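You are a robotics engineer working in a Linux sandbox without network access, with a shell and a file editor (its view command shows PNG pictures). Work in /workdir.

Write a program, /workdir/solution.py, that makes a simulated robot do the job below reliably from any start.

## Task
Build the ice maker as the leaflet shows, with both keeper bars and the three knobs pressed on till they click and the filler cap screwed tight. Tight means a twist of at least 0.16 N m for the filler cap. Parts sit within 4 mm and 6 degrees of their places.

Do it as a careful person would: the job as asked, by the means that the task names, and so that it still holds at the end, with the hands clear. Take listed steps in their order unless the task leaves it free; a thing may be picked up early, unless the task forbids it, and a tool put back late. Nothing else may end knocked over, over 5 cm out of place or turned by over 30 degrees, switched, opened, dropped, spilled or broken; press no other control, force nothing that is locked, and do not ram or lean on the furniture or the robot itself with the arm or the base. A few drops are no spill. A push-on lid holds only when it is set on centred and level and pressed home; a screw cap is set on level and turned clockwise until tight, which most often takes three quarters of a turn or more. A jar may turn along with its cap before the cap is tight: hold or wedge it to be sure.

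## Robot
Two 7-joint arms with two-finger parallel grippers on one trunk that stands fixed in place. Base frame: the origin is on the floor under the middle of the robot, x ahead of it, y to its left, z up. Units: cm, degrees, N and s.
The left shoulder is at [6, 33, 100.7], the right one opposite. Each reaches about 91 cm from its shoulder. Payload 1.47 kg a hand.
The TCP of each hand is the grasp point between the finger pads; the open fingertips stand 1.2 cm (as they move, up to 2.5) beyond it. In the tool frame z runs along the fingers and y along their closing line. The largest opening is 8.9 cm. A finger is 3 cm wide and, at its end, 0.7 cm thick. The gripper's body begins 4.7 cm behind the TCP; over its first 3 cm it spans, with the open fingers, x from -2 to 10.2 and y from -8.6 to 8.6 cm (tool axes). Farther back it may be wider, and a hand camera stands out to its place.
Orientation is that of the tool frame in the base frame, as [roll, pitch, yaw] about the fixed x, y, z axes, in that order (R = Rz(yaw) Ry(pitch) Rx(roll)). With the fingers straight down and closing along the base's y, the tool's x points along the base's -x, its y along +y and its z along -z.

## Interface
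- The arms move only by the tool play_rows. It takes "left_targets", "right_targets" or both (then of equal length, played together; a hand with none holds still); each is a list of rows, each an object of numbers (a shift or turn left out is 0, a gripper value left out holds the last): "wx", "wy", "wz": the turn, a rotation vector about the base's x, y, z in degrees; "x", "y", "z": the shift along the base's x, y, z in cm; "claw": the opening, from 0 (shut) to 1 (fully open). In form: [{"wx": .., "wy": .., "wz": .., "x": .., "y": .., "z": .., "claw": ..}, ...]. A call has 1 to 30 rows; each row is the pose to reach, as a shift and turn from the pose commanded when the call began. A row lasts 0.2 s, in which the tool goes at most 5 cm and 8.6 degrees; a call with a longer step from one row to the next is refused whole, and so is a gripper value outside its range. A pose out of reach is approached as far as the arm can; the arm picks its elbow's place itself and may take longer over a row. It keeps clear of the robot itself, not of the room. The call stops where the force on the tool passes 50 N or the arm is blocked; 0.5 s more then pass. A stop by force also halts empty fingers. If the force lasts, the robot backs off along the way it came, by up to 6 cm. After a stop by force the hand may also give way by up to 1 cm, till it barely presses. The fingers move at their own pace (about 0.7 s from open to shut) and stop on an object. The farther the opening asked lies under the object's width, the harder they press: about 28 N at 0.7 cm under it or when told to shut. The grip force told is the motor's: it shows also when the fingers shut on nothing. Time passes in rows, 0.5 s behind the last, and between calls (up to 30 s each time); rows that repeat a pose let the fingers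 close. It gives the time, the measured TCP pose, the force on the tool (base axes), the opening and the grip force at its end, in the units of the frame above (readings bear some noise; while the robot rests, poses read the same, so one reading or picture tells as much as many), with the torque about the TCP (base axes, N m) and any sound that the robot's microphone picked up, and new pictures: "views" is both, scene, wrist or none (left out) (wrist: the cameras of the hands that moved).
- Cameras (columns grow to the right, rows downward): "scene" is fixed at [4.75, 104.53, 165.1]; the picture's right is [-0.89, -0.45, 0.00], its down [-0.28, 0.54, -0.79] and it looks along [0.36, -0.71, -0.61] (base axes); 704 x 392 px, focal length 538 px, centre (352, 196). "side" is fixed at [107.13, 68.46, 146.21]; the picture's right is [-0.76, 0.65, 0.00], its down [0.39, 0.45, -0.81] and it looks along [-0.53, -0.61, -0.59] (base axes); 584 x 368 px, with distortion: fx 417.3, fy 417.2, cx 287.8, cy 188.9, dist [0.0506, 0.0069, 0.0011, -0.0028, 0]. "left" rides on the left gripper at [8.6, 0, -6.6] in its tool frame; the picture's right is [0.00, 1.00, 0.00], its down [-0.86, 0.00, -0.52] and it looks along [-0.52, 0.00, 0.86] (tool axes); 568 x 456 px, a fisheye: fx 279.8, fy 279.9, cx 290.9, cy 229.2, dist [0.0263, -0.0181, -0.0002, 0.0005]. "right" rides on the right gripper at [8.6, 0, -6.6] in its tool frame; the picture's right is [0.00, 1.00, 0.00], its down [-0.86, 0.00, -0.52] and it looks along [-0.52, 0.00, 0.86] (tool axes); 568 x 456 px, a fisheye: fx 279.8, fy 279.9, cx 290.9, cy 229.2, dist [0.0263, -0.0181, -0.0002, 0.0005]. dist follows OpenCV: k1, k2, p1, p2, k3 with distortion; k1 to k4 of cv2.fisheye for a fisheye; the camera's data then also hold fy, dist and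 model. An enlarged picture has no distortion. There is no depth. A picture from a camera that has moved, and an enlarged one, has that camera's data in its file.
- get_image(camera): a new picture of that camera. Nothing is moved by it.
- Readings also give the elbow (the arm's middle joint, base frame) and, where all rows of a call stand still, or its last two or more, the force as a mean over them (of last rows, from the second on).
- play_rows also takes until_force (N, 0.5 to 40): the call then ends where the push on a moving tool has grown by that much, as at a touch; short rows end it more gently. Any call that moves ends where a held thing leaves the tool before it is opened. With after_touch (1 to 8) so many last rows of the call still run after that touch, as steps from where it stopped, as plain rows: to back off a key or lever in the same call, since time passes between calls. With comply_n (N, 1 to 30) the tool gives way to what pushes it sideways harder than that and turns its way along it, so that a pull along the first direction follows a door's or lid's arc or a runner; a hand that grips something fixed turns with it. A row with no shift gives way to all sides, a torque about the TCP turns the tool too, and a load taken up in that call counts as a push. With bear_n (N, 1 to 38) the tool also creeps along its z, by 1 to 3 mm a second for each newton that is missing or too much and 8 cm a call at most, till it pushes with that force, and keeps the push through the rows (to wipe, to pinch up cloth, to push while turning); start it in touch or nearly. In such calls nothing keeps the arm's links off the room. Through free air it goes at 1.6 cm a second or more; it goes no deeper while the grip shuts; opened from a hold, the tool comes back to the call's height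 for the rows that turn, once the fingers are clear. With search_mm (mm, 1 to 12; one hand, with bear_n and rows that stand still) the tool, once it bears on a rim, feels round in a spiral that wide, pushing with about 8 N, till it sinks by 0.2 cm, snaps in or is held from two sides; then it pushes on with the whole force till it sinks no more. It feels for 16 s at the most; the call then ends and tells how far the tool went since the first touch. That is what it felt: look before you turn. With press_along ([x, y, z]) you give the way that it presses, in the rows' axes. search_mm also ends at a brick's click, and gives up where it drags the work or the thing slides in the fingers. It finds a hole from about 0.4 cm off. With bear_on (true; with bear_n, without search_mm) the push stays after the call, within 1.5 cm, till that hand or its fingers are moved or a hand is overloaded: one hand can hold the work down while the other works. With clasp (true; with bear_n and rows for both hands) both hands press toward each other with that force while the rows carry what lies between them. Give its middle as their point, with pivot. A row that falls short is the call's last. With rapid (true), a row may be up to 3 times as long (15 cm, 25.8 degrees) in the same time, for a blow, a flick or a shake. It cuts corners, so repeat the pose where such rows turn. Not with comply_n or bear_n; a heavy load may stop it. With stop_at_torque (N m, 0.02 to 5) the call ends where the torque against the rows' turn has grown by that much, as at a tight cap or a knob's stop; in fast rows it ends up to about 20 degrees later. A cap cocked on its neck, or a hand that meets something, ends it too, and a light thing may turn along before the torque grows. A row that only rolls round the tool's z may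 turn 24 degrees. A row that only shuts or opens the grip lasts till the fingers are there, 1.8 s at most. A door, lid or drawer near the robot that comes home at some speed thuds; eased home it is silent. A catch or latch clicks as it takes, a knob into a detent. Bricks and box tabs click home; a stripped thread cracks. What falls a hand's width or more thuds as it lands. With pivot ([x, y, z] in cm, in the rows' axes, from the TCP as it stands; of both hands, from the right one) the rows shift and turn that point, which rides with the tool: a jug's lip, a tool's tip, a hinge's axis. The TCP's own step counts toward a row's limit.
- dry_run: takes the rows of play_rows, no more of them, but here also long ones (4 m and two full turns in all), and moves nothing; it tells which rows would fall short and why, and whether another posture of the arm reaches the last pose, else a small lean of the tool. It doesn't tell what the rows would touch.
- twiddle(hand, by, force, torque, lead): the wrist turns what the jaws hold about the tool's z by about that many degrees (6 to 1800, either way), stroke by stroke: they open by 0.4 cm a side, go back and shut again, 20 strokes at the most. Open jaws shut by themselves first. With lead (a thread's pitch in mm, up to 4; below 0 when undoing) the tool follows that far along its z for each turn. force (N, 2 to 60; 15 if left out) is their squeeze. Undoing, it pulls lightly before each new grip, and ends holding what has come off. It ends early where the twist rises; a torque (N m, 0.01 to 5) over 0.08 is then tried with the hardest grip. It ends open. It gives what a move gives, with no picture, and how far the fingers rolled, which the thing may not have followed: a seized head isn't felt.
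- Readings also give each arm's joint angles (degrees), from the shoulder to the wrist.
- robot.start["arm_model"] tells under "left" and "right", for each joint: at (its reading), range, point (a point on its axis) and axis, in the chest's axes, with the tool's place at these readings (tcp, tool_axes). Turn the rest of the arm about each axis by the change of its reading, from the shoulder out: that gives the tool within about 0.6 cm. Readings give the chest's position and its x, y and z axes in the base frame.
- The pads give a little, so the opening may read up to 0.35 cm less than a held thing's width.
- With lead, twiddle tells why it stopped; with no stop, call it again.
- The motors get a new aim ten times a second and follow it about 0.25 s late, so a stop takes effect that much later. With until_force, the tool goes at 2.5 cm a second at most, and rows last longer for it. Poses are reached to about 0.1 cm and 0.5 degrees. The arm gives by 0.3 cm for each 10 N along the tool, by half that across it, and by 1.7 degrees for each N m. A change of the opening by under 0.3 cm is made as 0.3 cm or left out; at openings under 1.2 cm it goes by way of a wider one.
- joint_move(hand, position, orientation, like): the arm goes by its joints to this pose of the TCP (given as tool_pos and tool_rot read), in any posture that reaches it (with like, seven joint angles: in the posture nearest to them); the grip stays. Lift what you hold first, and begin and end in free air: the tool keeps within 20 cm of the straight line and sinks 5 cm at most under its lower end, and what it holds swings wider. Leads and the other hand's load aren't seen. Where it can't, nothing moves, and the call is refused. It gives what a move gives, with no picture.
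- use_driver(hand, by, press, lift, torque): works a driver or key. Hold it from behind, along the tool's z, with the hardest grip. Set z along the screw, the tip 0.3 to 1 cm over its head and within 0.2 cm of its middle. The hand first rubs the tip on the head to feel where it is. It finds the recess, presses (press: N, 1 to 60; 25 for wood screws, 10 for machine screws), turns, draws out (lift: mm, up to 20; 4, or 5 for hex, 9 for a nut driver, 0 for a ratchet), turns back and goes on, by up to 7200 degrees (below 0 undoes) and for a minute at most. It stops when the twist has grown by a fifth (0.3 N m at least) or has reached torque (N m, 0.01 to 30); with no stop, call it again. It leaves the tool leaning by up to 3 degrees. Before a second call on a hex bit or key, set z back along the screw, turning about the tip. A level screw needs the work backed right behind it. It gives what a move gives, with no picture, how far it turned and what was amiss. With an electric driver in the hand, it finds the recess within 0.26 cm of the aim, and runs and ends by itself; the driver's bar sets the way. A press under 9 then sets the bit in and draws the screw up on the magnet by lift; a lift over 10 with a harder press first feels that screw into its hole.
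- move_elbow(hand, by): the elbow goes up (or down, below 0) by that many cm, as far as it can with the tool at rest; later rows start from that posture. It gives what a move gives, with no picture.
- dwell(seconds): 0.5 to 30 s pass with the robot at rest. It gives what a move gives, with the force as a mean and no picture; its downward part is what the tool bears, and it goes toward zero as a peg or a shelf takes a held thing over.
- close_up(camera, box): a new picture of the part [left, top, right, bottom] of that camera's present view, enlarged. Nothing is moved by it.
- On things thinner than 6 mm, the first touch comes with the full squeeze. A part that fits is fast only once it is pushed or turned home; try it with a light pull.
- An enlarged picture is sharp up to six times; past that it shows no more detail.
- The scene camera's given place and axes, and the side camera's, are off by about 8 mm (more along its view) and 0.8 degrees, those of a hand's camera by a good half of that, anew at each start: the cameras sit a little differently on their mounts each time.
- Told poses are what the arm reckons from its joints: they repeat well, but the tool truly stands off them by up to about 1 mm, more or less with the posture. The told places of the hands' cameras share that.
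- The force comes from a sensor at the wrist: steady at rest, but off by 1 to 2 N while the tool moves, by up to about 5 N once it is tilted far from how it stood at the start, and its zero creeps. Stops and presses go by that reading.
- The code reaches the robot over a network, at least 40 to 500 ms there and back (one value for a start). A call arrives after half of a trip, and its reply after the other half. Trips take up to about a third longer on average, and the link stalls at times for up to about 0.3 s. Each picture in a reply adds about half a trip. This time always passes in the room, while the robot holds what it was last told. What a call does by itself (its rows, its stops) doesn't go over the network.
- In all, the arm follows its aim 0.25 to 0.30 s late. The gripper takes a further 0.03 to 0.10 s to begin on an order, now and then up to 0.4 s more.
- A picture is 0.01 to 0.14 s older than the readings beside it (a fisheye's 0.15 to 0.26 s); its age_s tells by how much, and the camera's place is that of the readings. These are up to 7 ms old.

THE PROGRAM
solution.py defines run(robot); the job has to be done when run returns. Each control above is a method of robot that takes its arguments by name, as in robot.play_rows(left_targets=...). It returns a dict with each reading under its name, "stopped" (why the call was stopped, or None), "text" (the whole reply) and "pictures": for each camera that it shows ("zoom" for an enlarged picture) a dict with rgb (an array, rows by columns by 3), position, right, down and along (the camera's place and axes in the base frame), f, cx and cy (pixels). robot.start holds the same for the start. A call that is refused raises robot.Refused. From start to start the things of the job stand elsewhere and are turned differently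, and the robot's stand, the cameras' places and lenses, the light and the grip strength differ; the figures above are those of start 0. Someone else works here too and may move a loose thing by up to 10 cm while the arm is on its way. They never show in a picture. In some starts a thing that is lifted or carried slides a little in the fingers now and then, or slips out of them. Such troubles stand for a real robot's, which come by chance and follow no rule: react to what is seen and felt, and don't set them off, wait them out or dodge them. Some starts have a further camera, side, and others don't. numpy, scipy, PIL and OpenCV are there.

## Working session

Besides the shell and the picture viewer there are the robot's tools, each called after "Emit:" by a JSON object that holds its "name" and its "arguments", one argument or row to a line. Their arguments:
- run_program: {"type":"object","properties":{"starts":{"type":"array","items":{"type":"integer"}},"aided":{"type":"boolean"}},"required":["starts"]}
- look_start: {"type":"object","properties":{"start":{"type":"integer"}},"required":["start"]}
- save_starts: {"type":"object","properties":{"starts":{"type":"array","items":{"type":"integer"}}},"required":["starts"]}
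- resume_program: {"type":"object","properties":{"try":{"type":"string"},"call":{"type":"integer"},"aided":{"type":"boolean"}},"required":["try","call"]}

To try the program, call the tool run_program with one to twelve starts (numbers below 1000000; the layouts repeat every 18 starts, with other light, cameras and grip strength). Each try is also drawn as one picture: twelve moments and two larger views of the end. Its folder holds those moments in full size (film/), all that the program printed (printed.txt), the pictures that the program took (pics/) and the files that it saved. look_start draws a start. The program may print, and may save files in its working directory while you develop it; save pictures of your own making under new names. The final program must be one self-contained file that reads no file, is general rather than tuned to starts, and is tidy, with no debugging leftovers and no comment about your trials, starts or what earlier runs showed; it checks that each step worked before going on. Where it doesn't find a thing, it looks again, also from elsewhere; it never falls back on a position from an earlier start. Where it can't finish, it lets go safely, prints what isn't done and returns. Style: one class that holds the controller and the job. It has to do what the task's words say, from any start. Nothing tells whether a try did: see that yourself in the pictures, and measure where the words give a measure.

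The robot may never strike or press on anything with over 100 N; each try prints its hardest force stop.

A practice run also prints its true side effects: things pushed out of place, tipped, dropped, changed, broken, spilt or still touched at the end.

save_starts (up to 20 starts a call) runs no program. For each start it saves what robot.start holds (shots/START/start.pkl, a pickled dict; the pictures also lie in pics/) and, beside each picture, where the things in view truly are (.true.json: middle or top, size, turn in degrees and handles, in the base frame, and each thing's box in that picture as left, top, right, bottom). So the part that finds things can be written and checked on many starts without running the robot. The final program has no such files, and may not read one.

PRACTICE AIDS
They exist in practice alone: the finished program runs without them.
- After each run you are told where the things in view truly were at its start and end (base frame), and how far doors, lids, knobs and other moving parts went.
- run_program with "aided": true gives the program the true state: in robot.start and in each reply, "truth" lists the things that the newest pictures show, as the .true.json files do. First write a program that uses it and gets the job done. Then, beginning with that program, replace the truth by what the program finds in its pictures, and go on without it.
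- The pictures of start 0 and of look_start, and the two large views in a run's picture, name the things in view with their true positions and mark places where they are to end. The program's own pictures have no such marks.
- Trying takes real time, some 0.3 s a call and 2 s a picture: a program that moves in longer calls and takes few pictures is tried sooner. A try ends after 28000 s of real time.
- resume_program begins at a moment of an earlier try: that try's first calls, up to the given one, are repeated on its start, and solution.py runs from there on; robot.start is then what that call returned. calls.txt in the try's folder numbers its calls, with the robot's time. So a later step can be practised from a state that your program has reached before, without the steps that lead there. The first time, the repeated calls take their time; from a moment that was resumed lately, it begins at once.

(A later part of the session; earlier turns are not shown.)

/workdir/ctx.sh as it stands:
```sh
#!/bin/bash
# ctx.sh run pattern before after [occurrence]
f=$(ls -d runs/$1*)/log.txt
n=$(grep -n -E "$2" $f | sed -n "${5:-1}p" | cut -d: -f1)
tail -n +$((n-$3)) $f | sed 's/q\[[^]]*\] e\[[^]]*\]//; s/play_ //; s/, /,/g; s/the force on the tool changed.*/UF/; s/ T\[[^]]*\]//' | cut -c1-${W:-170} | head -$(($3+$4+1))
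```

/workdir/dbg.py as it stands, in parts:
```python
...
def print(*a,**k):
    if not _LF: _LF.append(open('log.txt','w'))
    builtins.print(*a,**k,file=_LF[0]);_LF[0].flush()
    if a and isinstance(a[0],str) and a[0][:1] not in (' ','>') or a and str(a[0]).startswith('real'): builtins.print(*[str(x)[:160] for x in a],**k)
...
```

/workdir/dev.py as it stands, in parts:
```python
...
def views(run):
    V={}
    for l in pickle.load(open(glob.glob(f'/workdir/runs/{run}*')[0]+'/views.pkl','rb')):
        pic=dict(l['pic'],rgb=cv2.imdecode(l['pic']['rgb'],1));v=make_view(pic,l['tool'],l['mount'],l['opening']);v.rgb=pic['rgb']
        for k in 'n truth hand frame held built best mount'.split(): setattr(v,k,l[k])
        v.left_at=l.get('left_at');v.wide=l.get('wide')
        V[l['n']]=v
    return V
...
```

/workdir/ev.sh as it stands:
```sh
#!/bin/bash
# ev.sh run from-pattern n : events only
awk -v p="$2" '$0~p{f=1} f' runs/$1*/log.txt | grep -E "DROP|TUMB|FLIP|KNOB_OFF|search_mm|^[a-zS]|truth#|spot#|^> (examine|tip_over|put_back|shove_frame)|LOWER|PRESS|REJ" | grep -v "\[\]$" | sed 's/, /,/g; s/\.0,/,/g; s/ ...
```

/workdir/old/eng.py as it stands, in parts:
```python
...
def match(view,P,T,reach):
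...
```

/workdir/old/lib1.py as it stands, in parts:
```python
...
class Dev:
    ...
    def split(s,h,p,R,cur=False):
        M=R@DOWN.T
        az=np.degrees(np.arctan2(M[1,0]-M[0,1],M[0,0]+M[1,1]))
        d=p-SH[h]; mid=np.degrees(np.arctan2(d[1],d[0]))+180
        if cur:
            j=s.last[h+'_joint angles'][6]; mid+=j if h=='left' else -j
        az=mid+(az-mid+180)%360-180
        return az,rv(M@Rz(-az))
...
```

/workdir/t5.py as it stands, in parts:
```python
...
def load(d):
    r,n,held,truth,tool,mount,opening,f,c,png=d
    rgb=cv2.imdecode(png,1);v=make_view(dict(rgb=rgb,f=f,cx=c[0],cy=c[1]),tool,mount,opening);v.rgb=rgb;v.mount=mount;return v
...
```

```bash
cd /workdir && ./ev.sh 023_start88 "DROP" 300 "xxx" | cut -c1-175 | sed -n 1,75p
```

```text
  DROP at aim [6.57,0,12.16]
tray: it slipped out (emulated)
  spot#28 [(tray,[48.6,3.9,80.5],0,1.27),(tray,[51.2,-2.1,76],177,0.96),(traySideB,[42.9,8.4,80],179,0.94),(tray,[48.4,9.3,75],0,0.92)]
> examine tray [48.6,3.9,80.5,0] [48.7,3.9,86.5,0]
  LOWER rest -0.02 rel [6.66,-0.02,6.53]
> examine tray [59.3,-23,74.8,-90] [42.1,3.9,86.5,0]
  DROP at aim [0.12,-0.02,12.5]
tray: it slipped out (emulated)
  spot#35 [(tray,[42.1,3.9,80.5],0,1.31),(traySideA,[49.3,3.9,83.9],-90,1.02),(traySideA,[45,7.5,86.7],-180,0.89)]
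> examine tray [42.1,3.9,80.5,0] [42,3.9,86.5,0]
  LOWER rest -0.00 rel [-0.03,0.08,6.55]
> examine tray [59.3,-31.8,74.8,-90] [35.5,3.9,86.5,0]
tray: stopped in row 5 (right hand): the held thing left the tool; the commanded pose is now the measured one
  spot#41 [(tray,[59.3,-31.7,74.8],-88,1.25)]
> examine tray [59.3,-31.7,74.8,-88] [35.4,3.9,86.5,0]
  LOWER rest 0.01 rel [-6.58,-0.06,6.56]
> examine keeper bar [46.6,-23,74.8,90] [42.1,10.2,86.8,0]
keeper bar: the grip missed
> examine keeper bar [42.4,-23,74.8,90] [42,10.2,86.8,0]
  LOWER rest 0.14 rel [0.03,6.31,9.34]
  PRESS True
  spot#49 [(keeper bar,[51,-25.9,74.8],88,1.35),(keeper barSide,[41.4,-4,76.7],-175,1.12)]
> shove_frame  
> examine keeper bar [41.4,-4,76.7,-175] [42.1,-2.4,86.8,0]
    REJECTED    fit#53 keeper barSide at [41.38,-3.67,76.82] [0,-0,-175.6] moved [-0.03,0.32,0.1] [-28.3,-11.1,1.4] a0.08 n215 t0.38 kNone s0.19
> examine keeper bar [51,-25.9,74.8,88] [42.1,-2.4,86.8,0]
keeper bar: the arm fell short
keeper bar: the arm fell short
> put_back
> examine keeper bar [51,-25.9,74.8,88] [44.3,8.2,86.8,1]
  LOWER rest 0.16 rel [-0.02,-6.32,9.36]
  PRESS True
> examine knob [35.9,-11.1,75.4,-90] [48.9,2.2,82.3,0]
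  spot#60 [(knob,[36.2,-11.2,76.2],-90,1.25)]
  DROP at aim [6.58,-11.21,8.3]
knob: it slipped out (emulated)
  spot#64 [(knob,[49,3.8,76.2],1,1.16),(knob,[42.9,7.5,76.2],-179,1.08)]
> examine knob [49,3.8,76.2,1] [48.8,2.2,82.3,0]
  spot#65 [(knob,[49.1,3.7,75.4],1,1.27)]
  KNOB_OFF [0.14,-0,-0.03]
  PRESS True
> examine knob [36.2,-16.8,76.2,-92] [42.6,2,82.3,1]
  spot#68 [(knob,[36.2,-16.8,76.2],-90,1.27)]
  DROP at aim [0.01,-12.34,14.07]
knob: it slipped out (emulated)
  spot#70 [(knob,[42.7,2.5,75.4],-176,1.15),(knob,[41.2,7,78.2],178,1.1)]
> shove_frame  
> examine knob [42.7,2.5,75.4,-176] [42.5,2.1,82.3,1]
  spot#72 [(knob,[42.7,2.5,75.4],4,1.18)]
  KNOB_OFF [0.03,-0,0.21]
knob: stopped in row 2 (right hand): the held thing left the tool; the commanded pose is now the measured one
  spot#75 [(knobUp,[44.9,-0.4,75.3],0,1.21),(knob,[43.3,8.4,78.2],-180,1.15)]
> shove_frame  
> examine knob [43.3,8.4,78.2,-180] [42.4,3.3,82.3,0]
  spot#77 [(knob,[44.4,4.7,78],-178,0.8)]
  spot#78 [(knobUp,[36,-4.5,75.9],0,0.83),(knobUp,[36,6.3,75.9],1,0.79)]
> examine knob [44.9,-0.4,75.3,0] [42.4,3.3,82.3,0]
  spot#79 [(knobUp,[48.1,-3,75.2],0,0.92)]
> examine knob [36,-4.5,75.9,0] [42.4,3.3,82.3,0]
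> examine knob [36.2,-22.4,76.2,-91] [42.4,3.3,82.3,0]
  spot#82 [(knob,[36.2,-22.4,76.2],-90,1.28)]
knob: something is in the way
knob: something is in the way
> put_back
> examine knob [36.2,-22.4,76.2,-90] [45.4,-0.6,82.3,7]
  spot#84 [(knob,[36.2,-22.5,76.2],-90,1.29)]
  KNOB_OFF [-0.22,0,0.01]
   c548 play_ r [45.27,3.09,84.26] [-179.8,-0.2,97] F[0.2,-8,-1.3] T[-0.18,0.06,0.06] w2.67 q[-83,-38,117,109,41,58,-81] e[-12,121] t1379 {bear_n: 12,search_mm: 3} [the right 
  PRESS True
  spot#92 [(knobUp,[46.6,-6.3,75.1],0,1.2),(knob,[36.4,-32.5,78.3],39,0.92)]
> examine knob [46.6,-6.3,75.1,0] [38.4,0.9,82.3,6]
  spot#93 [(knobUp,[46.7,-6.2,75.1],0,1.19)]
> tip_over
knob: stopped in row 4 (right hand): the held thing left the tool; the commanded pose is now the measured one
  spot#99 [(knobUp,[46.4,-6.3,75.9],0,1.26)]
```

View /workdir/runs/023_start88/film.png

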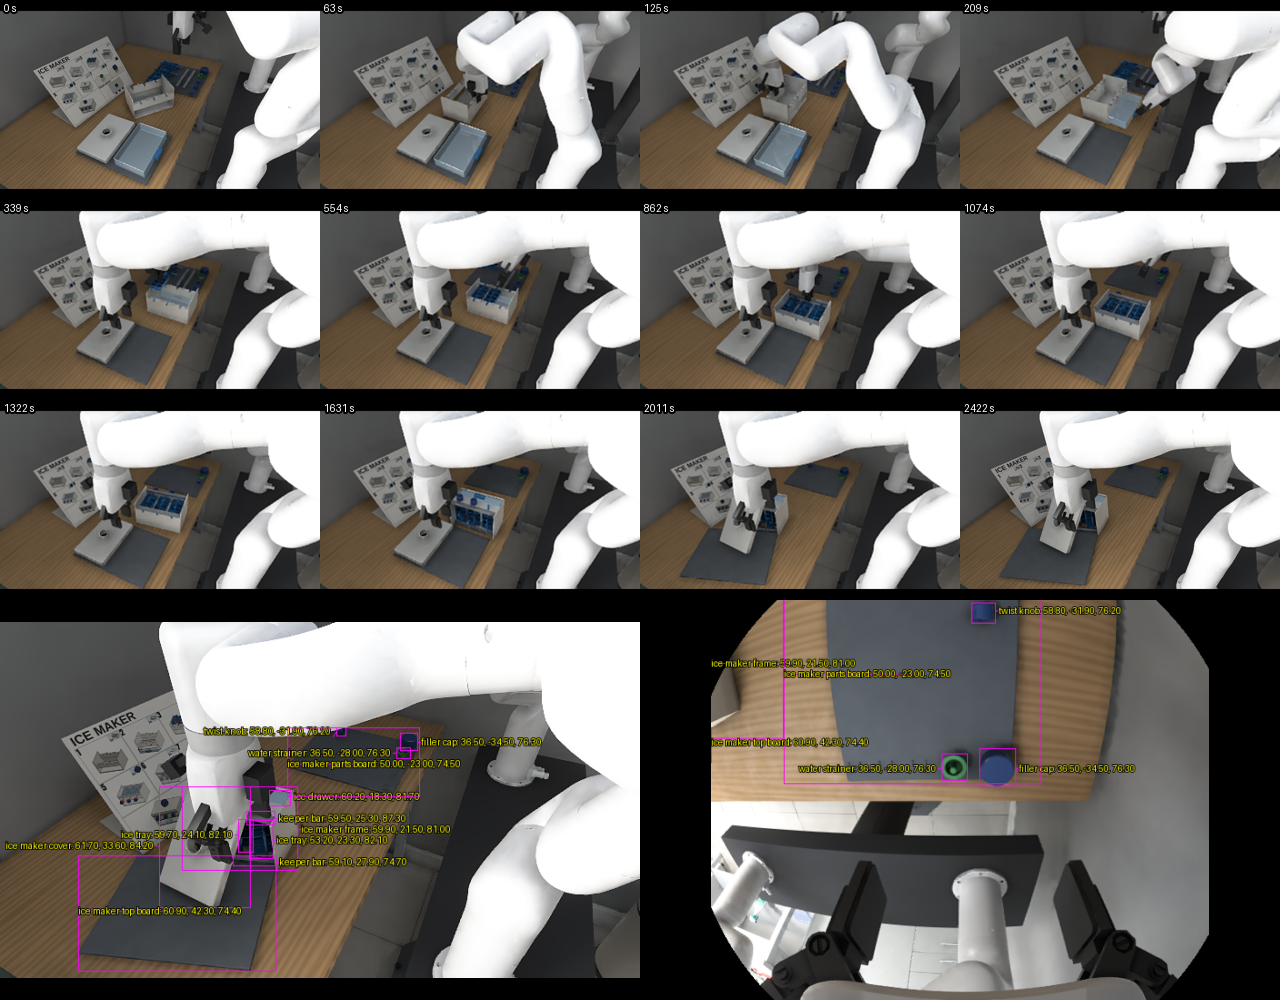

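```bash
cd /workdir && W=210 ./ctx.sh 023_start88 "keeper bar: the arm fell short" 3 0 | grep -v -E "truth|fit#"; grep -m1 "out of reach" runs/023_start88/log.txt | cut -c1-420; echo; W=190 ./ctx.sh 023_start88 "KNOB_OFF \[0.03" 1 10 | grep -v -E "fit#"; echo; W=190 ./ctx.sh 023_start88 "something is in the way" 7 6 | grep -v -E "fit#"; echo;  awk '/spot#99/{f=1} f' runs/023_start88/log.txt | grep -v "fit#" | sed 's/q\[[^]]*\] e\[[^]]*\]//; s/play_ //; s/, /,/g; s/the force on the tool changed.*/UF/; s/ T\[[^]]*\]//' | cut -c1-170 | head -50
```

```text
   c321 r [50.97,-25.85,77.56] [-179.7,0.1,88.4] F[0.4,0.1,0.1] w1.40  t787  
   c322 r [58.46,8.7,90.82] [-179.9,0.1,-64.3] F[0.4,0.5,-0.3] w1.40  t794  
   c323 r [59.62,14.36,87.29] [-179.5,0.1,-89.3] F[0.3,0.5,-0.4] w1.40  t797  ['right hand out of reach,approached as far as the arm can: row 8 (row 8: the arm is stretched; short by 1.0 cm and 0.0 degrees)']
keeper bar: the arm fell short
   c323 play_ r [59.62, 14.36, 87.29] [-179.5, 0.1, -89.3] F[0.3, 0.5, -0.4] T[-0.07, 0.06, 0.02] w1.40 q[-128, -77, 104, 20, 72, 96, 120] e[-13, 105] t797  ['right hand out of reach, approached as far as the arm can: row 8 (row 8: the arm is stretched; short by 1.0 cm and 0.0 degrees)']

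  KNOB_OFF [0.03,-0.0,0.21]
   c463 joint l [42.76,27.27,97.95] [-180.0,20.0,90.4] F[0.1,0.1,-0.8] w3.96  t1121  
   c464 l [42.74,27.4,83.21] [180.0,20.0,89.9] F[-0.4,0.3,-0.6] w3.96  t1123  
   c465 l [42.78,24.84,83.16] [-179.9,20.0,90.3] F[-0.1,0.7,-0.7] w3.96  t1125 {'until_force': 3} 
   c466 r [42.81,4.35,83.59] [-179.8,0.2,-89.8] F[-0.1,0.2,-0.6] w0.00  t1127  ['stopped in row 2 (right hand): the held thing left the tool; the commanded pose is now the measured one']
   c467 l [42.71,28.83,83.12] [-179.9,20.0,90.3] F[-0.2,0.4,-0.8] w3.96  t1128  
knob: stopped in row 2 (right hand): the held thing left the tool; the commanded pose is now the measured one
> recover 
   c468 r [42.8,4.35,83.59] [-179.8,0.2,-89.8] F[-0.2,0.2,-0.5] w1.48  t1130  
   c469 r [42.38,2.71,83.86] [-179.8,0.2,-89.8] F[0.1,0.3,-0.5] w1.48  t1131  
> find_frame 

  spot#82 [('knob',[36.2,-22.4,76.2],-90,1.28)]
   c516 r [35.79,-22.37,82.72] [-179.9,0.2,-0.2] F[0.0,0.0,-0.4] w4.20  t1282  
   c517 r [35.83,-22.4,77.72] [-179.9,0.1,-0.2] F[0.1,0.2,-0.4] w4.20  t1285 {'until_force': 5} 
   c518 r [35.84,-22.42,77.72] [179.9,0.0,0.2] F[0.1,0.2,-0.6] w2.67  t1286  
   c519 r [42.35,2.68,90.84] [179.8,0.0,90.4] F[0.1,0.1,-0.8] w2.67  t1292  
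> aim [0.0,-8.7,8.3,0]
   c520 r [42.4,2.49,84.4] [179.8,0.0,90.4] F[0.3,-0.3,0.7] w2.67  t1296 {'until_force': 6} ["stopped in row 4 (right hand): UF
knob: something is in the way
> recover 
> bring knob [0.0,-8.7,8.3,0]
> aim [0.0,-8.7,8.3,0]
   c521 r [42.43,2.61,84.4] [179.8,0.0,90.4] F[0.1,0.2,1.0] w2.67  t1298 {'until_force': 6} ["stopped in row 2 (right hand): UF
knob: something is in the way
> recover 

  spot#99 [('knobUp',[46.4,-6.3,75.9],0,1.26)]
> examine knob [46.4,-6.3,75.9,0] [38.6,1.5,82.3,7]
   c614 r [41.35,-6.88,97.98] [179.9,-20.1,-0.1] F[0.0,-0.1,-0.6] w8.88  t1526  
   c615 joint r [44.58,-7.26,98.03] [-180.0,25.0,30.1] F[0.1,-0.3,-0.4] w8.88  t1528  
   c616 r [44.48,-7.39,84.76] [180.0,25.0,29.9] F[0.0,-0.3,-0.5] w4.72  t1530  
    truth#100 [('knob',[46.3,-6.2,75.1],121.0,180)]
  spot#100 [('knobUp',[46.4,-6.2,75.1],0,1.16)]
   c618 r [48.96,-4.66,81.5] [180.0,25.0,30.0] F[0.0,-0.3,-0.2] w4.72  t1536  
   c619 r [47.19,-5.83,77.09] [-180.0,24.9,29.9] F[0.1,-0.2,-0.3] w4.72  t1539 {'until_force': 5} 
   c620 r [47.19,-5.82,77.1] [-180.0,24.9,29.9] F[0.3,-0.4,-0.4] w2.72  t1541  
> tip_over
   c621 r [57.44,-31.84,82.32] [-180.0,-55.2,0.0] F[0.0,-0.3,-0.4] w2.72  t1548  
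   c622 r [57.41,-31.84,80.54] [180.0,-55.1,0.0] F[0.2,-0.4,-0.3] w2.72  t1549  
   c623 r [57.45,-31.79,77.55] [-180.0,-55.2,-0.1] F[0.1,0.0,0.5] w2.72  t1553 {'until_force': 3} ["stopped in row 12 (right hand): UF
   c624 r [57.45,-31.79,77.55] [-180.0,-55.2,-0.1] F[0.2,-0.1,-0.4] w4.72  t1554  
   c625 r [52.48,-31.84,80.94] [-179.9,-55.2,-0.1] F[0.0,0.0,-0.5] w4.72  t1556  
   c626 r [52.45,-31.8,98.0] [-179.9,-55.1,-0.1] F[-0.2,0.2,-0.5] w4.72  t1558  
   c627 joint r [53.48,-31.72,97.99] [-180.0,-20.1,0.2] F[-0.2,-0.1,-0.6] w4.72  t1560  
   c628 r [53.41,-31.78,96.79] [180.0,-19.9,-0.2] F[0.1,-0.1,-0.5] w8.88  t1561  
    truth#101 [('knob',[59.1,-31.8,76.2],90.0,90)]
  spot#101 [('knob',[59.0,-31.9,76.2],-90,1.22)]
> examine knob [59.0,-31.9,76.2,-90] [38.6,1.5,82.3,7]
   c630 r [53.42,-31.77,98.02] [-180.0,-20.0,-0.2] F[0.0,0.0,-0.4] w8.88  t1572  
   c631 joint r [55.68,-31.89,98.02] [179.9,0.0,0.4] F[0.1,-0.4,-0.5] w8.88  t1574  
   c632 r [55.54,-31.93,84.7] [179.9,0.1,0.5] F[-0.1,-0.1,-0.7] w4.20  t1576  
    truth#102 [('knob',[59.1,-31.8,76.2],90.0,90)]
  spot#102 [('knob',[59.1,-31.8,76.2],91,1.16)]
   c634 r [59.47,-31.8,82.65] [-179.9,-0.4,0.0] F[-0.1,0.0,-0.4] w4.20  t1583  
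   c635 r [59.51,-31.76,77.72] [179.9,0.0,0.4] F[0.1,-0.2,-0.4] w4.20  t1586 {'until_force': 5} 
   c636 r [59.51,-31.77,77.72] [179.9,0.0,0.5] F[0.2,0.0,-0.5] w2.72  t1588  
   c637 r [38.68,1.04,90.89] [-179.8,0.2,-82.8] F[0.2,-0.3,-0.6] w2.67  t1594  
> aim [-6.6,-8.7,8.3,0]
   c638 r [38.63,1.03,83.89] [179.7,0.0,-82.4] F[0.1,-0.1,-0.6] w2.67  t1598 {'until_force': 6} 
    truth#103 [('knob',[38.6,1.4,81.3],8.0,91)]
  HELD [-0.31,0.01,2.6] [-127.2,127.1,-0.2]
knob: the frame is not where it was
> recover 
   c640 r [38.63,1.03,83.91] [179.7,0.0,-82.4] F[0.1,-0.2,-0.6] w2.67  t1600  
> put_back
   c641 r [59.35,-31.77,83.94] [-180.0,-0.3,0.2] F[0.3,0.0,-0.8] w2.67  t1606  
   c642 r [59.34,-31.75,83.72] [-180.0,-0.2,0.6] F[0.4,0.0,-0.4] w2.67  t1608  
   c643 r [59.36,-31.87,78.78] [179.9,-0.3,0.6] F[0.5,-0.2,0.1] w2.67  t1611 {'until_force': 4} ["stopped in row 12 (right hand): UF
   c644 r [59.35,-31.84,78.77] [179.9,-0.3,0.6] F[0.3,0.0,-0.3] w4.24  t1612  
   c645 r [59.35,-31.82,83.77] [179.9,-0.3,0.6] F[0.4,0.0,-0.5] w4.24  t1614  
> find_frame 
   c646 r [59.35,-31.86,97.95] [179.9,-0.3,0.6] F[0.4,-0.2,-0.4] w4.24  t1616  
   c647 joint r [37.7,14.52,97.99] [179.9,-20.1,-0.1] F[-0.1,-0.1,-0.2] w4.24  t1618  
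   c648 r [37.77,14.48,96.83] [180.0,-20.1,0.4] F[0.0,0.0,-0.3] w8.88  t1620  
    truth#104 [('bar',[44.3,20.0,74.7],-179.0,90)]
   c650 r [37.74,14.54,98.0] [180.0,-20.1,0.3] F[0.1,0.0,-0.2] w8.88  t1624  
```

```bash
cd /workdir && cat > fr.py <<'E'
import sys,pickle,glob,numpy as np
V=pickle.load(open(glob.glob(f'runs/{sys.argv[1]}*')[0]+'/views.pkl','rb'))
for v in V[int(sys.argv[2])-1:int(sys.argv[3])]:
    t=[t for t in v['truth'] or [] if t['name'].endswith('frame')];f=v['frame']
    if t: print(v['n'],'true',t[0]['centre'],t[0]['yaw'],t[0]['tilt'],'believed before',None if f is None else np.round(f[:2,3],1).tolist()+[round(np.degrees(np.arctan2(f[1,0],f[0,0])))])
E
python fr.py 023_start88 48 105; W=190 ./ctx.sh 023_start88 "> shove_frame" 0 32 | grep -v -E "truth"
```

```text
48 true [42.1, 3.9, 80.0] 0.0 0 believed before [42.0, 3.9, 0]
49 true [42.2, 4.0, 80.0] 0.0 0 believed before [42.1, 3.9, 0]
50 true [42.2, 14.5, 80.0] 0.0 0 believed before [42.1, 3.9, 0]
51 true [42.2, 14.5, 80.0] 0.0 0 believed before [44.6, 1.7, 0]
52 true [42.2, 14.5, 80.0] 0.0 0 believed before [42.8, 1.7, 0]
53 true [42.2, 14.5, 80.0] 0.0 0 believed before [46.5, 17.0, -90]
54 true [42.2, 14.5, 80.0] 0.0 0 believed before [46.5, 17.0, -90]
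55 true [42.2, 14.5, 80.0] 0.0 0 believed before [46.5, 17.0, -90]
56 true [42.2, 14.5, 80.0] 0.0 0 believed before [44.3, 14.5, 1]
57 true [42.2, 14.5, 80.0] 0.0 0 believed before [44.3, 14.5, 1]
58 true [42.2, 14.5, 80.0] 0.0 0 believed before [43.0, 14.5, 0]
59 true [42.2, 14.5, 80.0] 0.0 0 believed before [42.2, 14.4, 0]
60 true [42.2, 14.5, 80.0] 0.0 0 believed before [42.2, 14.5, 0]
61 true [42.2, 14.5, 80.0] 0.0 0 believed before [42.2, 14.5, 0]
62 true [42.2, 14.5, 80.0] 0.0 0 believed before [42.2, 14.5, 0]
63 true [42.2, 14.5, 80.0] 0.0 0 believed before [42.1, 14.5, 0]
64 true [42.2, 14.5, 80.0] 0.0 0 believed before [42.1, 14.4, 0]
65 true [42.2, 14.5, 80.0] 0.0 0 believed before [42.1, 14.4, 0]
66 true [42.2, 14.5, 80.0] 0.0 0 believed before [42.1, 14.4, 0]
67 true [42.3, 14.4, 80.0] 1.0 0 believed before [42.2, 14.4, 0]
68 true [42.3, 14.4, 80.0] 1.0 0 believed before [42.3, 14.3, 1]
69 true [42.3, 14.4, 80.0] 1.0 0 believed before [42.3, 14.3, 1]
70 true [42.3, 14.4, 80.0] 1.0 0 believed before [42.3, 14.4, 1]
71 true [42.4, 15.6, 80.0] 0.0 0 believed before [42.3, 14.4, 1]
72 true [42.4, 15.6, 80.0] 0.0 0 believed before [42.3, 15.6, 0]
73 true [42.4, 15.6, 80.0] 0.0 0 believed before [42.3, 15.6, 0]
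74 true [42.4, 15.6, 80.0] 0.0 0 believed before [42.8, 15.5, 0]
75 true [42.4, 15.6, 80.0] 0.0 0 believed before [42.3, 15.6, 0]
76 true [42.4, 2.6, 80.0] 0.0 0 believed before [42.3, 15.6, 0]
77 true [42.4, 2.6, 80.0] 0.0 0 believed before [42.3, 15.2, 0]
78 true [42.4, 2.6, 80.0] 0.0 0 believed before [42.3, 15.2, 0]
79 true [42.4, 2.6, 80.0] 0.0 0 believed before [42.3, 15.2, 0]
80 true [42.4, 2.6, 80.0] 0.0 0 believed before [42.3, 15.2, 0]
81 true [42.7, 2.1, 80.0] 2.0 0 believed before [42.3, 15.2, 0]
82 true [42.6, 2.0, 80.0] 2.0 0 believed before [42.3, 15.2, 0]
83 true [44.0, 11.6, 80.0] 7.0 0 believed before [42.3, 15.2, 0]
84 true [44.0, 11.6, 80.0] 7.0 0 believed before [43.9, 11.6, 7]
85 true [44.0, 11.6, 80.0] 7.0 0 believed before [43.9, 11.6, 7]
86 true [44.4, 16.2, 81.0] 1.0 90 believed before [44.0, 11.6, 7]
87 true [44.4, 16.2, 81.0] 1.0 90 believed before [44.0, 11.6, 7]
88 true [44.4, 16.2, 81.0] 1.0 90 believed before [36.7, 16.9, 7]
89 true [44.4, 16.2, 81.0] 1.0 90 believed before [28.0, 8.6, 91]
90 true [44.4, 16.2, 81.0] 1.0 90 believed before [49.0, 14.1, 1]
91 true [44.4, 16.2, 81.0] 1.0 90 believed before [34.5, -4.4, 4]
92 true [44.4, 16.2, 81.0] 1.0 90 believed before [43.7, 13.8, 6]
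93 true [44.4, 16.2, 81.0] 1.0 90 believed before [43.7, 13.8, 6]
94 true [44.4, 16.2, 81.0] 1.0 90 believed before [43.7, 13.8, 6]
95 true [44.4, 16.2, 81.0] 1.0 90 believed before [42.9, 21.3, 0]
96 true [44.4, 16.2, 81.0] 1.0 90 believed before [27.9, 11.8, 93]
97 true [44.4, 16.2, 81.0] 1.0 90 believed before [52.7, 12.6, 9]
98 true [44.4, 16.2, 81.0] 1.0 90 believed before [34.4, -4.2, 3]
99 true [44.4, 16.2, 81.0] 1.0 90 believed before [43.5, 14.5, 7]
100 true [44.4, 16.2, 81.0] 1.0 90 believed before [43.5, 14.5, 7]
101 true [44.4, 16.2, 81.0] 1.0 90 believed before [43.5, 14.5, 7]
102 true [44.4, 16.2, 81.0] 1.0 90 believed before [43.5, 14.5, 7]
103 true [44.4, 16.2, 81.0] 1.0 90 believed before [43.5, 14.5, 7]
104 true [44.4, 16.2, 81.0] 1.0 90 believed before [43.5, 14.5, 7]
105 true [44.4, 16.2, 81.0] 1.0 90 believed before [41.5, 21.0, 1]
> shove_frame  
   c297 r [43.25,-19.96,97.92] [179.4,-20.1,0.3] F[0.4,0.5,-0.1] w8.88  t735  
   c298 joint r [42.09,-6.52,97.95] [-179.9,-0.2,-90.0] F[0.4,0.4,-0.2] w8.88  t738  
   c299 r [42.12,-6.64,91.6] [180.0,0.0,-90.0] F[0.4,0.6,0.2] w5.80  t740  
   c300 r [42.09,-6.64,83.57] [180.0,-0.1,-90.0] F[0.4,0.4,-0.2] w5.80  t744 {'until_force': 5} 
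   c301 r [42.07,5.57,83.62] [179.8,0.4,-89.5] F[0.1,0.5,0.0] w5.80  t751 {'until_force': 10} ["stopped in row 28 (right hand): UF
   c302 r [42.05,4.1,83.55] [179.9,0.4,-89.5] F[0.2,0.4,0.1] w5.80  t752  
> find_frame 
   c303 r [42.08,4.09,98.03] [179.9,0.4,-89.6] F[0.3,0.3,-0.3] w5.80  t754  
   c304 joint r [36.27,3.93,97.96] [179.9,-20.0,-0.1] F[0.1,0.4,0.1] w5.80  t756  
   c305 r [36.22,3.86,96.87] [179.9,-20.0,0.0] F[0.4,0.5,0.0] w8.88  t758  
   c307 r [33.21,4.02,100.86] [-179.9,-20.2,0.0] F[0.3,0.7,-0.2] w8.88  t761  
   c309 joint r [49.23,4.03,100.85] [179.8,-19.9,-0.1] F[0.4,0.7,0.0] w8.88  t765  
   c310 r [49.21,4.02,100.85] [179.8,-20.0,-0.1] F[0.2,0.7,0.0] w8.88  t766  
> examine keeper bar [41.4,-4.0,76.7,-175] [42.1,-2.4,86.8,0]
   c312 joint r [38.85,-5.31,98.03] [-150.8,8.8,5.1] F[0.5,0.0,-0.3] w8.88  t770  
   c313 r [38.75,-5.28,85.59] [-150.8,9.1,5.3] F[0.3,0.2,-0.5] w3.16  t772  
    REJECTED    fit#53 keeper barSide at [41.38,-3.67,76.82] [0.0,-0.0,-175.6] moved [-0.03,0.32,0.1] [-28.3,-11.1,1.4] a0.08 n215 t0.38 kNone s0.19
> examine keeper bar [51.0,-25.9,74.8,88] [42.1,-2.4,86.8,0]
   c315 r [38.78,-5.34,97.97] [-150.9,9.0,5.2] F[0.4,0.1,-0.4] w3.16  t775  
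   c316 joint r [50.94,-28.85,97.97] [179.9,0.1,88.2] F[0.3,0.4,-0.1] w3.16  t778  
   c317 r [50.86,-28.83,84.53] [-179.9,-0.1,88.1] F[0.6,0.4,-0.3] w2.76  t780  
    fit#54 keeper bar at [50.97,-25.86,74.77] [0.1,0.1,88.3] moved [-0.02,0.01,-0.01] [0.0,0.1,0.0] a1.00 n276 t1.00 k1.0 s1.36
   c319 r [51.0,-25.89,82.5] [179.9,-0.1,88.4] F[0.3,0.0,-0.3] w2.76  t782  
   c320 r [50.97,-25.86,77.55] [-179.7,0.1,88.4] F[0.4,0.0,0.0] w2.76  t786 {'until_force': 5} 
   c321 r [50.97,-25.85,77.56] [-179.7,0.1,88.4] F[0.4,0.1,0.1] w1.40  t787  
   c322 r [58.46,8.7,90.82] [-179.9,0.1,-64.3] F[0.4,0.5,-0.3] w1.40  t794  
   c323 r [59.62,14.36,87.29] [-179.5,0.1,-89.3] F[0.3,0.5,-0.4] w1.40  t797  ['right hand out of reach,approached as far as the arm can: row 8 (row 8: the arm is stretched; short by 1.0 cm 
```

```bash
cd /workdir && W=260 ./ctx.sh 023_start88 "KNOB_OFF \[-0.22" 4 26 | grep -v -E "fit#"; cat > ag.py <<'E'
import re,sys,glob,numpy as np
A=[]
for run in sys.argv[1:]:
  for d in sorted(glob.glob('runs/%s*'%run)):
    ctx=''
    for l in open(d+'/log.txt'):
        if l.startswith('>'): ctx=l.split()[1]
        m=re.match(r'    fit#(\d+) asm at .* a([\d.]+) n(\d+)',l)
        if m: A.append((float(m[2]),int(m[3]),ctx,d[5:].replace('start','')+':'+m[1]))
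A.sort();print(len(A));print(A[:25])
E
python ag.py 019 020 022_start6 022_start71 022_start73 022_start76
```

```text
  HELD [0.46,0.0,1.55] [126.8,127.3,1.1]
  KNOB_OFF [-0.22,0.0,0.01]
   c541 joint l [42.59,23.28,97.99] [-180.0,20.0,97.0] F[-0.1,0.2,-0.3] w3.96  t1350  
   c542 l [42.5,23.38,83.18] [-180.0,20.0,96.9] F[0.2,0.2,-0.8] w3.96  t1352  
   c543 l [42.9,20.8,83.14] [179.9,20.0,96.9] F[0.2,0.4,-0.9] w3.96  t1354 {'until_force': 3} 
   c544 r [45.6,0.47,83.86] [179.7,-1.1,97.3] F[0.1,0.0,-0.7] w2.67  t1356  
   c545 r [45.51,0.27,83.83] [179.5,-0.6,96.7] F[0.2,0.2,-0.7] w2.67  t1357  
   c546 r [45.62,0.31,83.84] [179.5,-0.6,97.3] F[0.2,0.0,-0.7] w2.67  t1358  
   c547 r [45.43,1.52,83.87] [179.7,-1.0,97.2] F[0.0,0.3,-0.2] w2.67  t1361 {'until_force': 7} ["stopped in row 8 (right hand): UF
   c548 r [45.27,3.09,84.26] [-179.8,-0.2,97.0] F[0.2,-8.0,-1.3] w2.67  t1379 {'bear_n': 12,'search_mm': 3} ['the right tool went since the first touch: [-0.03,0.3,0.37]']
   c549 r [45.12,3.45,84.38] [180.0,-0.6,97.4] F[0.0,-2.8,-2.3] w4.20  t1380  
   c550 r [45.51,1.0,84.53] [179.9,-0.9,97.2] F[-0.1,0.0,-0.5] w4.20  t1382  
   c551 r [45.51,1.0,84.52] [179.9,-0.8,97.2] F[-0.2,0.1,-0.5] w2.80  t1383  
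   c552 r [45.63,1.41,84.53] [179.9,-0.4,97.0] F[-0.2,-8.7,0.8] w2.80  t1386  
   c553 r [45.67,1.44,84.54] [180.0,0.0,96.7] F[-0.3,-14.5,2.1] w2.80  t1387  
   c554 r [45.74,1.46,84.56] [-180.0,0.3,96.5] F[0.0,-19.7,4.7] w2.80  t1389  ['heard: snap']
   c555 r [45.65,1.5,84.54] [179.8,-0.2,97.0] F[0.9,-7.5,0.4] w2.80  t1391  
   c556 r [45.43,1.33,84.51] [180.0,-0.9,97.2] F[1.5,-2.9,0.3] w2.80  t1392  
  PRESS True
   c557 l [42.36,24.66,83.17] [179.9,19.9,96.6] F[-0.1,-0.1,-0.8] w3.96  t1394  
   c558 r [45.24,1.47,97.95] [180.0,-1.5,97.3] F[0.0,-0.3,-6.9] w2.72  t1396  
   c559 joint r [44.03,10.87,97.89] [-179.9,-19.7,97.0] F[-0.7,0.9,-7.3] w2.72  t1398  
   c560 r [44.15,10.77,96.42] [179.8,-20.4,96.8] F[0.0,0.2,-0.5] w8.88  t1400  
    truth#86 [('frame',[44.4,16.2,81.0],1.0,90),('drawer',[44.3,13.1,81.7],1.0,90)]
> find_frame 
   c562 l [42.39,24.71,98.0] [-179.9,20.1,96.9] F[0.0,0.4,-0.7] w3.96  t1402  
   c563 joint l [41.98,42.05,104.01] [179.8,0.0,-0.2] F[0.6,0.0,-0.4] w3.96  t1405  
410
[(0.33, 33, 'check_seat', '020_38:47'), (0.47, 32, 'check_seat', '020_39:55'), (0.62, 21, 'check_seat', '022_71:55'), (0.74, 188, 'aim', '020_43:35'), (0.75, 20, 'check_seat', '020_41:47'), (0.77, 211, 'aim', '020_43:38'), (0.77, 458, 'check_seat', '020_43:23'), (0.79, 211, 'aim', '022_71:37'), (0.79, 215, 'aim', '022_73:37'), (0.8, 383, 'aim', '019_27:21'), (0.8, 912, 'aim', '022_67:48'), (0.81, 902, 'aim', '022_67:51'), (0.81, 924, 'aim', '020_39:49'), (0.82, 40, 'check_seat', '019_30:53'), (0.82, 190, 'aim', '020_42:40'), (0.82, 398, 'aim', '020_43:22'), (0.82, 457, 'check_seat', '022_67:22'), (0.82, 473, 'check_seat', '022_73:22'), (0.82, 921, 'aim', '020_39:46'), (0.82, 932, 'aim', '020_43:40'), (0.83, 18, 'check_seat', '019_27:48'), (0.83, 18, 'check_seat', '022_73:47'),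 (0.83, 24, 'check_seat', '022_67:57'), (0.83, 187, 'aim', '022_61:41'), (0.83, 188, 'aim', '020_36:43')]
```

```bash
cd /workdir && ./ev.sh 023_start96 "> bring knob" 90 "xxx" | cut -c1-175; python fr.py 023_start96 34 70 | awk 'NR%3==1'
```

```text
> examine knob [45.4,-7,75.5,-87] [59.7,-3.3,82.4,0]
knob: it slipped out
  spot#35 [(knob,[46,-12.8,76.3],-87,1.18),(knobDown,[59.5,-2.6,76],0,1.17),(knob,[54.3,1.8,77.9],0,0.93),(knobDown,[51.6,1.9,75.2],0,0.8)]
> shove_frame  
> examine knob [59.5,-2.6,76,0] [59.8,-3.2,82.4,0]
  spot#37 [(knobUp,[59.3,-3,75.2],0,1.19)]
  spot#38 [(knobDown,[59.5,-3,75.2],0,1.18)]
knob: the fingers met something
  spot#40 [(knob,[54.4,-1.3,76.3],-178,1.16),(knob,[46,-12.9,76.3],-87,1.15),(knob,[59.3,-2.8,76.8],88,1.01)]
> shove_frame  
> examine knob [59.3,-2.8,76.8,88] [60.2,-6.3,82.4,2]
  spot#42 [(knobDown,[59.5,-2.8,75.2],0,1.15)]
  spot#43 [(knobDown,[59.5,-2.9,75.2],0,1.06)]
> tip_over
  spot#44 [(knob,[69.9,-26.6,78],90,1.13),(knob,[49,-30.4,76.3],16,0.89)]
> examine knob [69.9,-26.6,78,90] [59.9,0.6,82.4,2]
  spot#45 [(knob,[69.8,-26.6,76.3],-90,1.26)]
  KNOB_OFF [-0,0,-0.13]
  PRESS True
> examine knob [46.1,-12.9,76.3,-87] [53.4,0.7,82.4,2]
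  spot#48 [(knob,[46.1,-12.8,76.3],-87,1.2)]
  KNOB_OFF [0.15,-0,-0.06]
  PRESS True
> examine knob [46.4,-18.4,76.3,-88] [46.7,1,82.4,2]
  spot#51 [(knob,[46.4,-18.4,76.3],-87,1.21)]
  DROP at aim [-6.51,-12.32,8.53]
knob: it slipped out (emulated)
  spot#53 [(knobUp,[46.5,4.5,75.7],0,1.03),(knob,[52.4,6.3,76.3],-2,0.89)]
> shove_frame  
> examine knob [46.5,4.5,75.7,0] [46.7,1,82.4,2]
  spot#54 [(knobUp,[46.2,4.4,75.2],0,1.18)]
knob: the fingers met something
  spot#56 [(knob,[46.5,4.6,75.9],-140,1.11),(knob,[51.9,6.9,75.5],57,1.0)]
> shove_frame  
> examine knob [46.5,4.6,75.9,-140] [46.2,1.4,82.4,1]
  spot#57 [(knobDown,[46.4,4.5,75.2],0,1.13)]
  spot#58 [(knobDown,[46.5,4.5,75.2],0,1.19)]
knob: the fingers met something
  spot#60 [(knob,[46.5,4.1,78.7],-111,1.07),(knob,[51.7,6.6,75.9],50,0.97)]
> shove_frame  
> examine knob [46.5,4.1,78.7,-111] [46.2,1.3,82.4,1]
  spot#61 [(knob,[47.3,4.1,78.7],-41,1.08)]
  spot#62 [(knobUp,[46.8,5,77.7],-1,1.0)]
  spot#63 [(knobDown,[46.3,4.5,75.2],0,1.15)]
knob: the fingers met something
  spot#65 [(knob,[46.6,4.4,78.4],-108,1.06),(knob,[51.8,6.7,76],51,1.04)]
> shove_frame  
> examine knob [46.6,4.4,78.4,-108] [46.3,1.4,82.4,1]
  spot#66 [(knob,[47.1,4.6,78.4],-64,1.06)]
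  spot#67 [(knobUp,[46.5,4.6,75.3],0,1.08)]
  spot#68 [(knobDown,[46.5,4.5,75.2],0,1.18)]
knob: the fingers met something
  spot#70 [(knob,[51.6,6.4,78.3],180,1.1),(knobDown,[46.4,4.5,76],0,1.07)]
> shove_frame  
> examine knob [46.4,4.5,76,0] [46.2,1.4,82.4,1]
  spot#71 [(knobDown,[46.5,4.5,75.2],0,1.19)]
knob: the fingers met something
SKIPPED knob failed 6 times
> examine cover [72,40.5,75.6,89] [52.7,13.7,91.3,1]
  DROP at aim [0.06,6,17.17]
cover: it slipped out (emulated)
  spot#74 [(cover,[50.5,30.4,74.1],3,1.05),(cover,[44.7,14.8,80.1],-180,0.9)]
> examine cover [50.5,30.4,74.1,3] [52.7,13.6,91.3,0]
  spot#76 [(cover,[50.4,30.3,77.1],2,1.08)]
> examine cover [50.4,30.3,77.1,2] [52.7,13.6,91.3,0]
> examine cover [44.7,14.8,80.1,-180] [52.7,13.6,91.3,0]
cover: the grip missed
  spot#80 [(cover,[50.5,30.5,74.1],2,1.05),(cover,[45,14.9,80.2],180,0.93)]
> examine cover [50.5,30.5,74.1,2] [53.1,13.5,91.3,0]
  spot#82 [(cover,[50.3,30.2,74.7],2,1.08)]
> examine cover [50.3,30.2,74.7,2] [53.1,13.5,91.3,0]
> examine cover [45,14.9,80.2,180] [53.1,13.5,91.3,0]
cover: the grip missed
  spot#86 [(cover,[50.5,30.5,74.1],-178,1.04),(cover,[45.3,15,80.1],178,0.95)]
> examine cover [50.5,30.5,74.1,-178] [53.4,13.3,91.3,-2]
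  spot#88 [(cover,[50.4,30.3,77.1],2,1.08)]
> examine cover [50.4,30.3,77.1,2] [53.4,13.3,91.3,-2]
> examine cover [45.3,15,80.1,178] [53.4,13.3,91.3,-2]
cover: the grip missed
  spot#92 [(cover,[50.6,30.4,74],2,1.06),(cover,[45.5,15,80.2],178,0.92)]
> examine cover [50.6,30.4,74,2] [53.6,13.3,91.3,-2]
  spot#94 [(cover,[50.4,30.4,77.1],2,1.08)]
> examine cover [50.4,30.4,77.1,2] [53.6,13.3,91.3,-2]
> examine cover [45.5,15,80.2,178] [53.6,13.3,91.3,-2]
cover: the grip missed
  spot#98 [(cover,[50.5,30.5,74],3,1.03),(cover,[51.8,15.6,74.9],3,0.96)]
> examine cover [51.8,15.6,74.9,3] [53.9,13.3,91.3,-2]
  spot#100 [(cover,[45.7,13.8,80.2],-180,0.99),(cover,[50.5,29.5,74.1],-2,0.87)]
> examine cover [45.7,13.8,80.2,-180] [53.9,13.3,91.3,-2]
cover: the grip missed
34 true [53.1, 9.0, 80.0] 0.0 0 believed before [53.1, 9.0, 0]
37 true [53.0, 5.4, 80.0] 1.0 0 believed before [53.0, 5.4, 1]
40 true [53.1, 5.6, 80.0] 2.0 0 believed before [53.1, 5.7, 2]
43 true [52.9, 12.6, 80.0] 2.0 0 believed before [52.9, 12.7, 2]
46 true [52.9, 12.6, 80.0] 2.0 0 believed before [52.9, 12.7, 2]
49 true [52.9, 13.0, 80.0] 2.0 0 believed before [53.0, 13.0, 2]
52 true [52.9, 13.4, 80.0] 2.0 0 believed before [52.9, 13.5, 2]
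55 true [52.7, 13.7, 80.0] 1.0 0 believed before [52.8, 13.5, 2]
58 true [52.7, 13.7, 80.0] 1.0 0 believed before [52.7, 13.7, 1]
61 true [52.7, 13.7, 80.0] 1.0 0 believed before [52.7, 13.7, 1]
64 true [52.7, 13.7, 80.0] 1.0 0 believed before [52.7, 13.7, 1]
67 true [52.7, 13.7, 80.0] 1.0 0 believed before [52.7, 13.7, 1]
70 true [52.7, 13.7, 80.0] 1.0 0 believed before [52.7, 13.7, 1]
```

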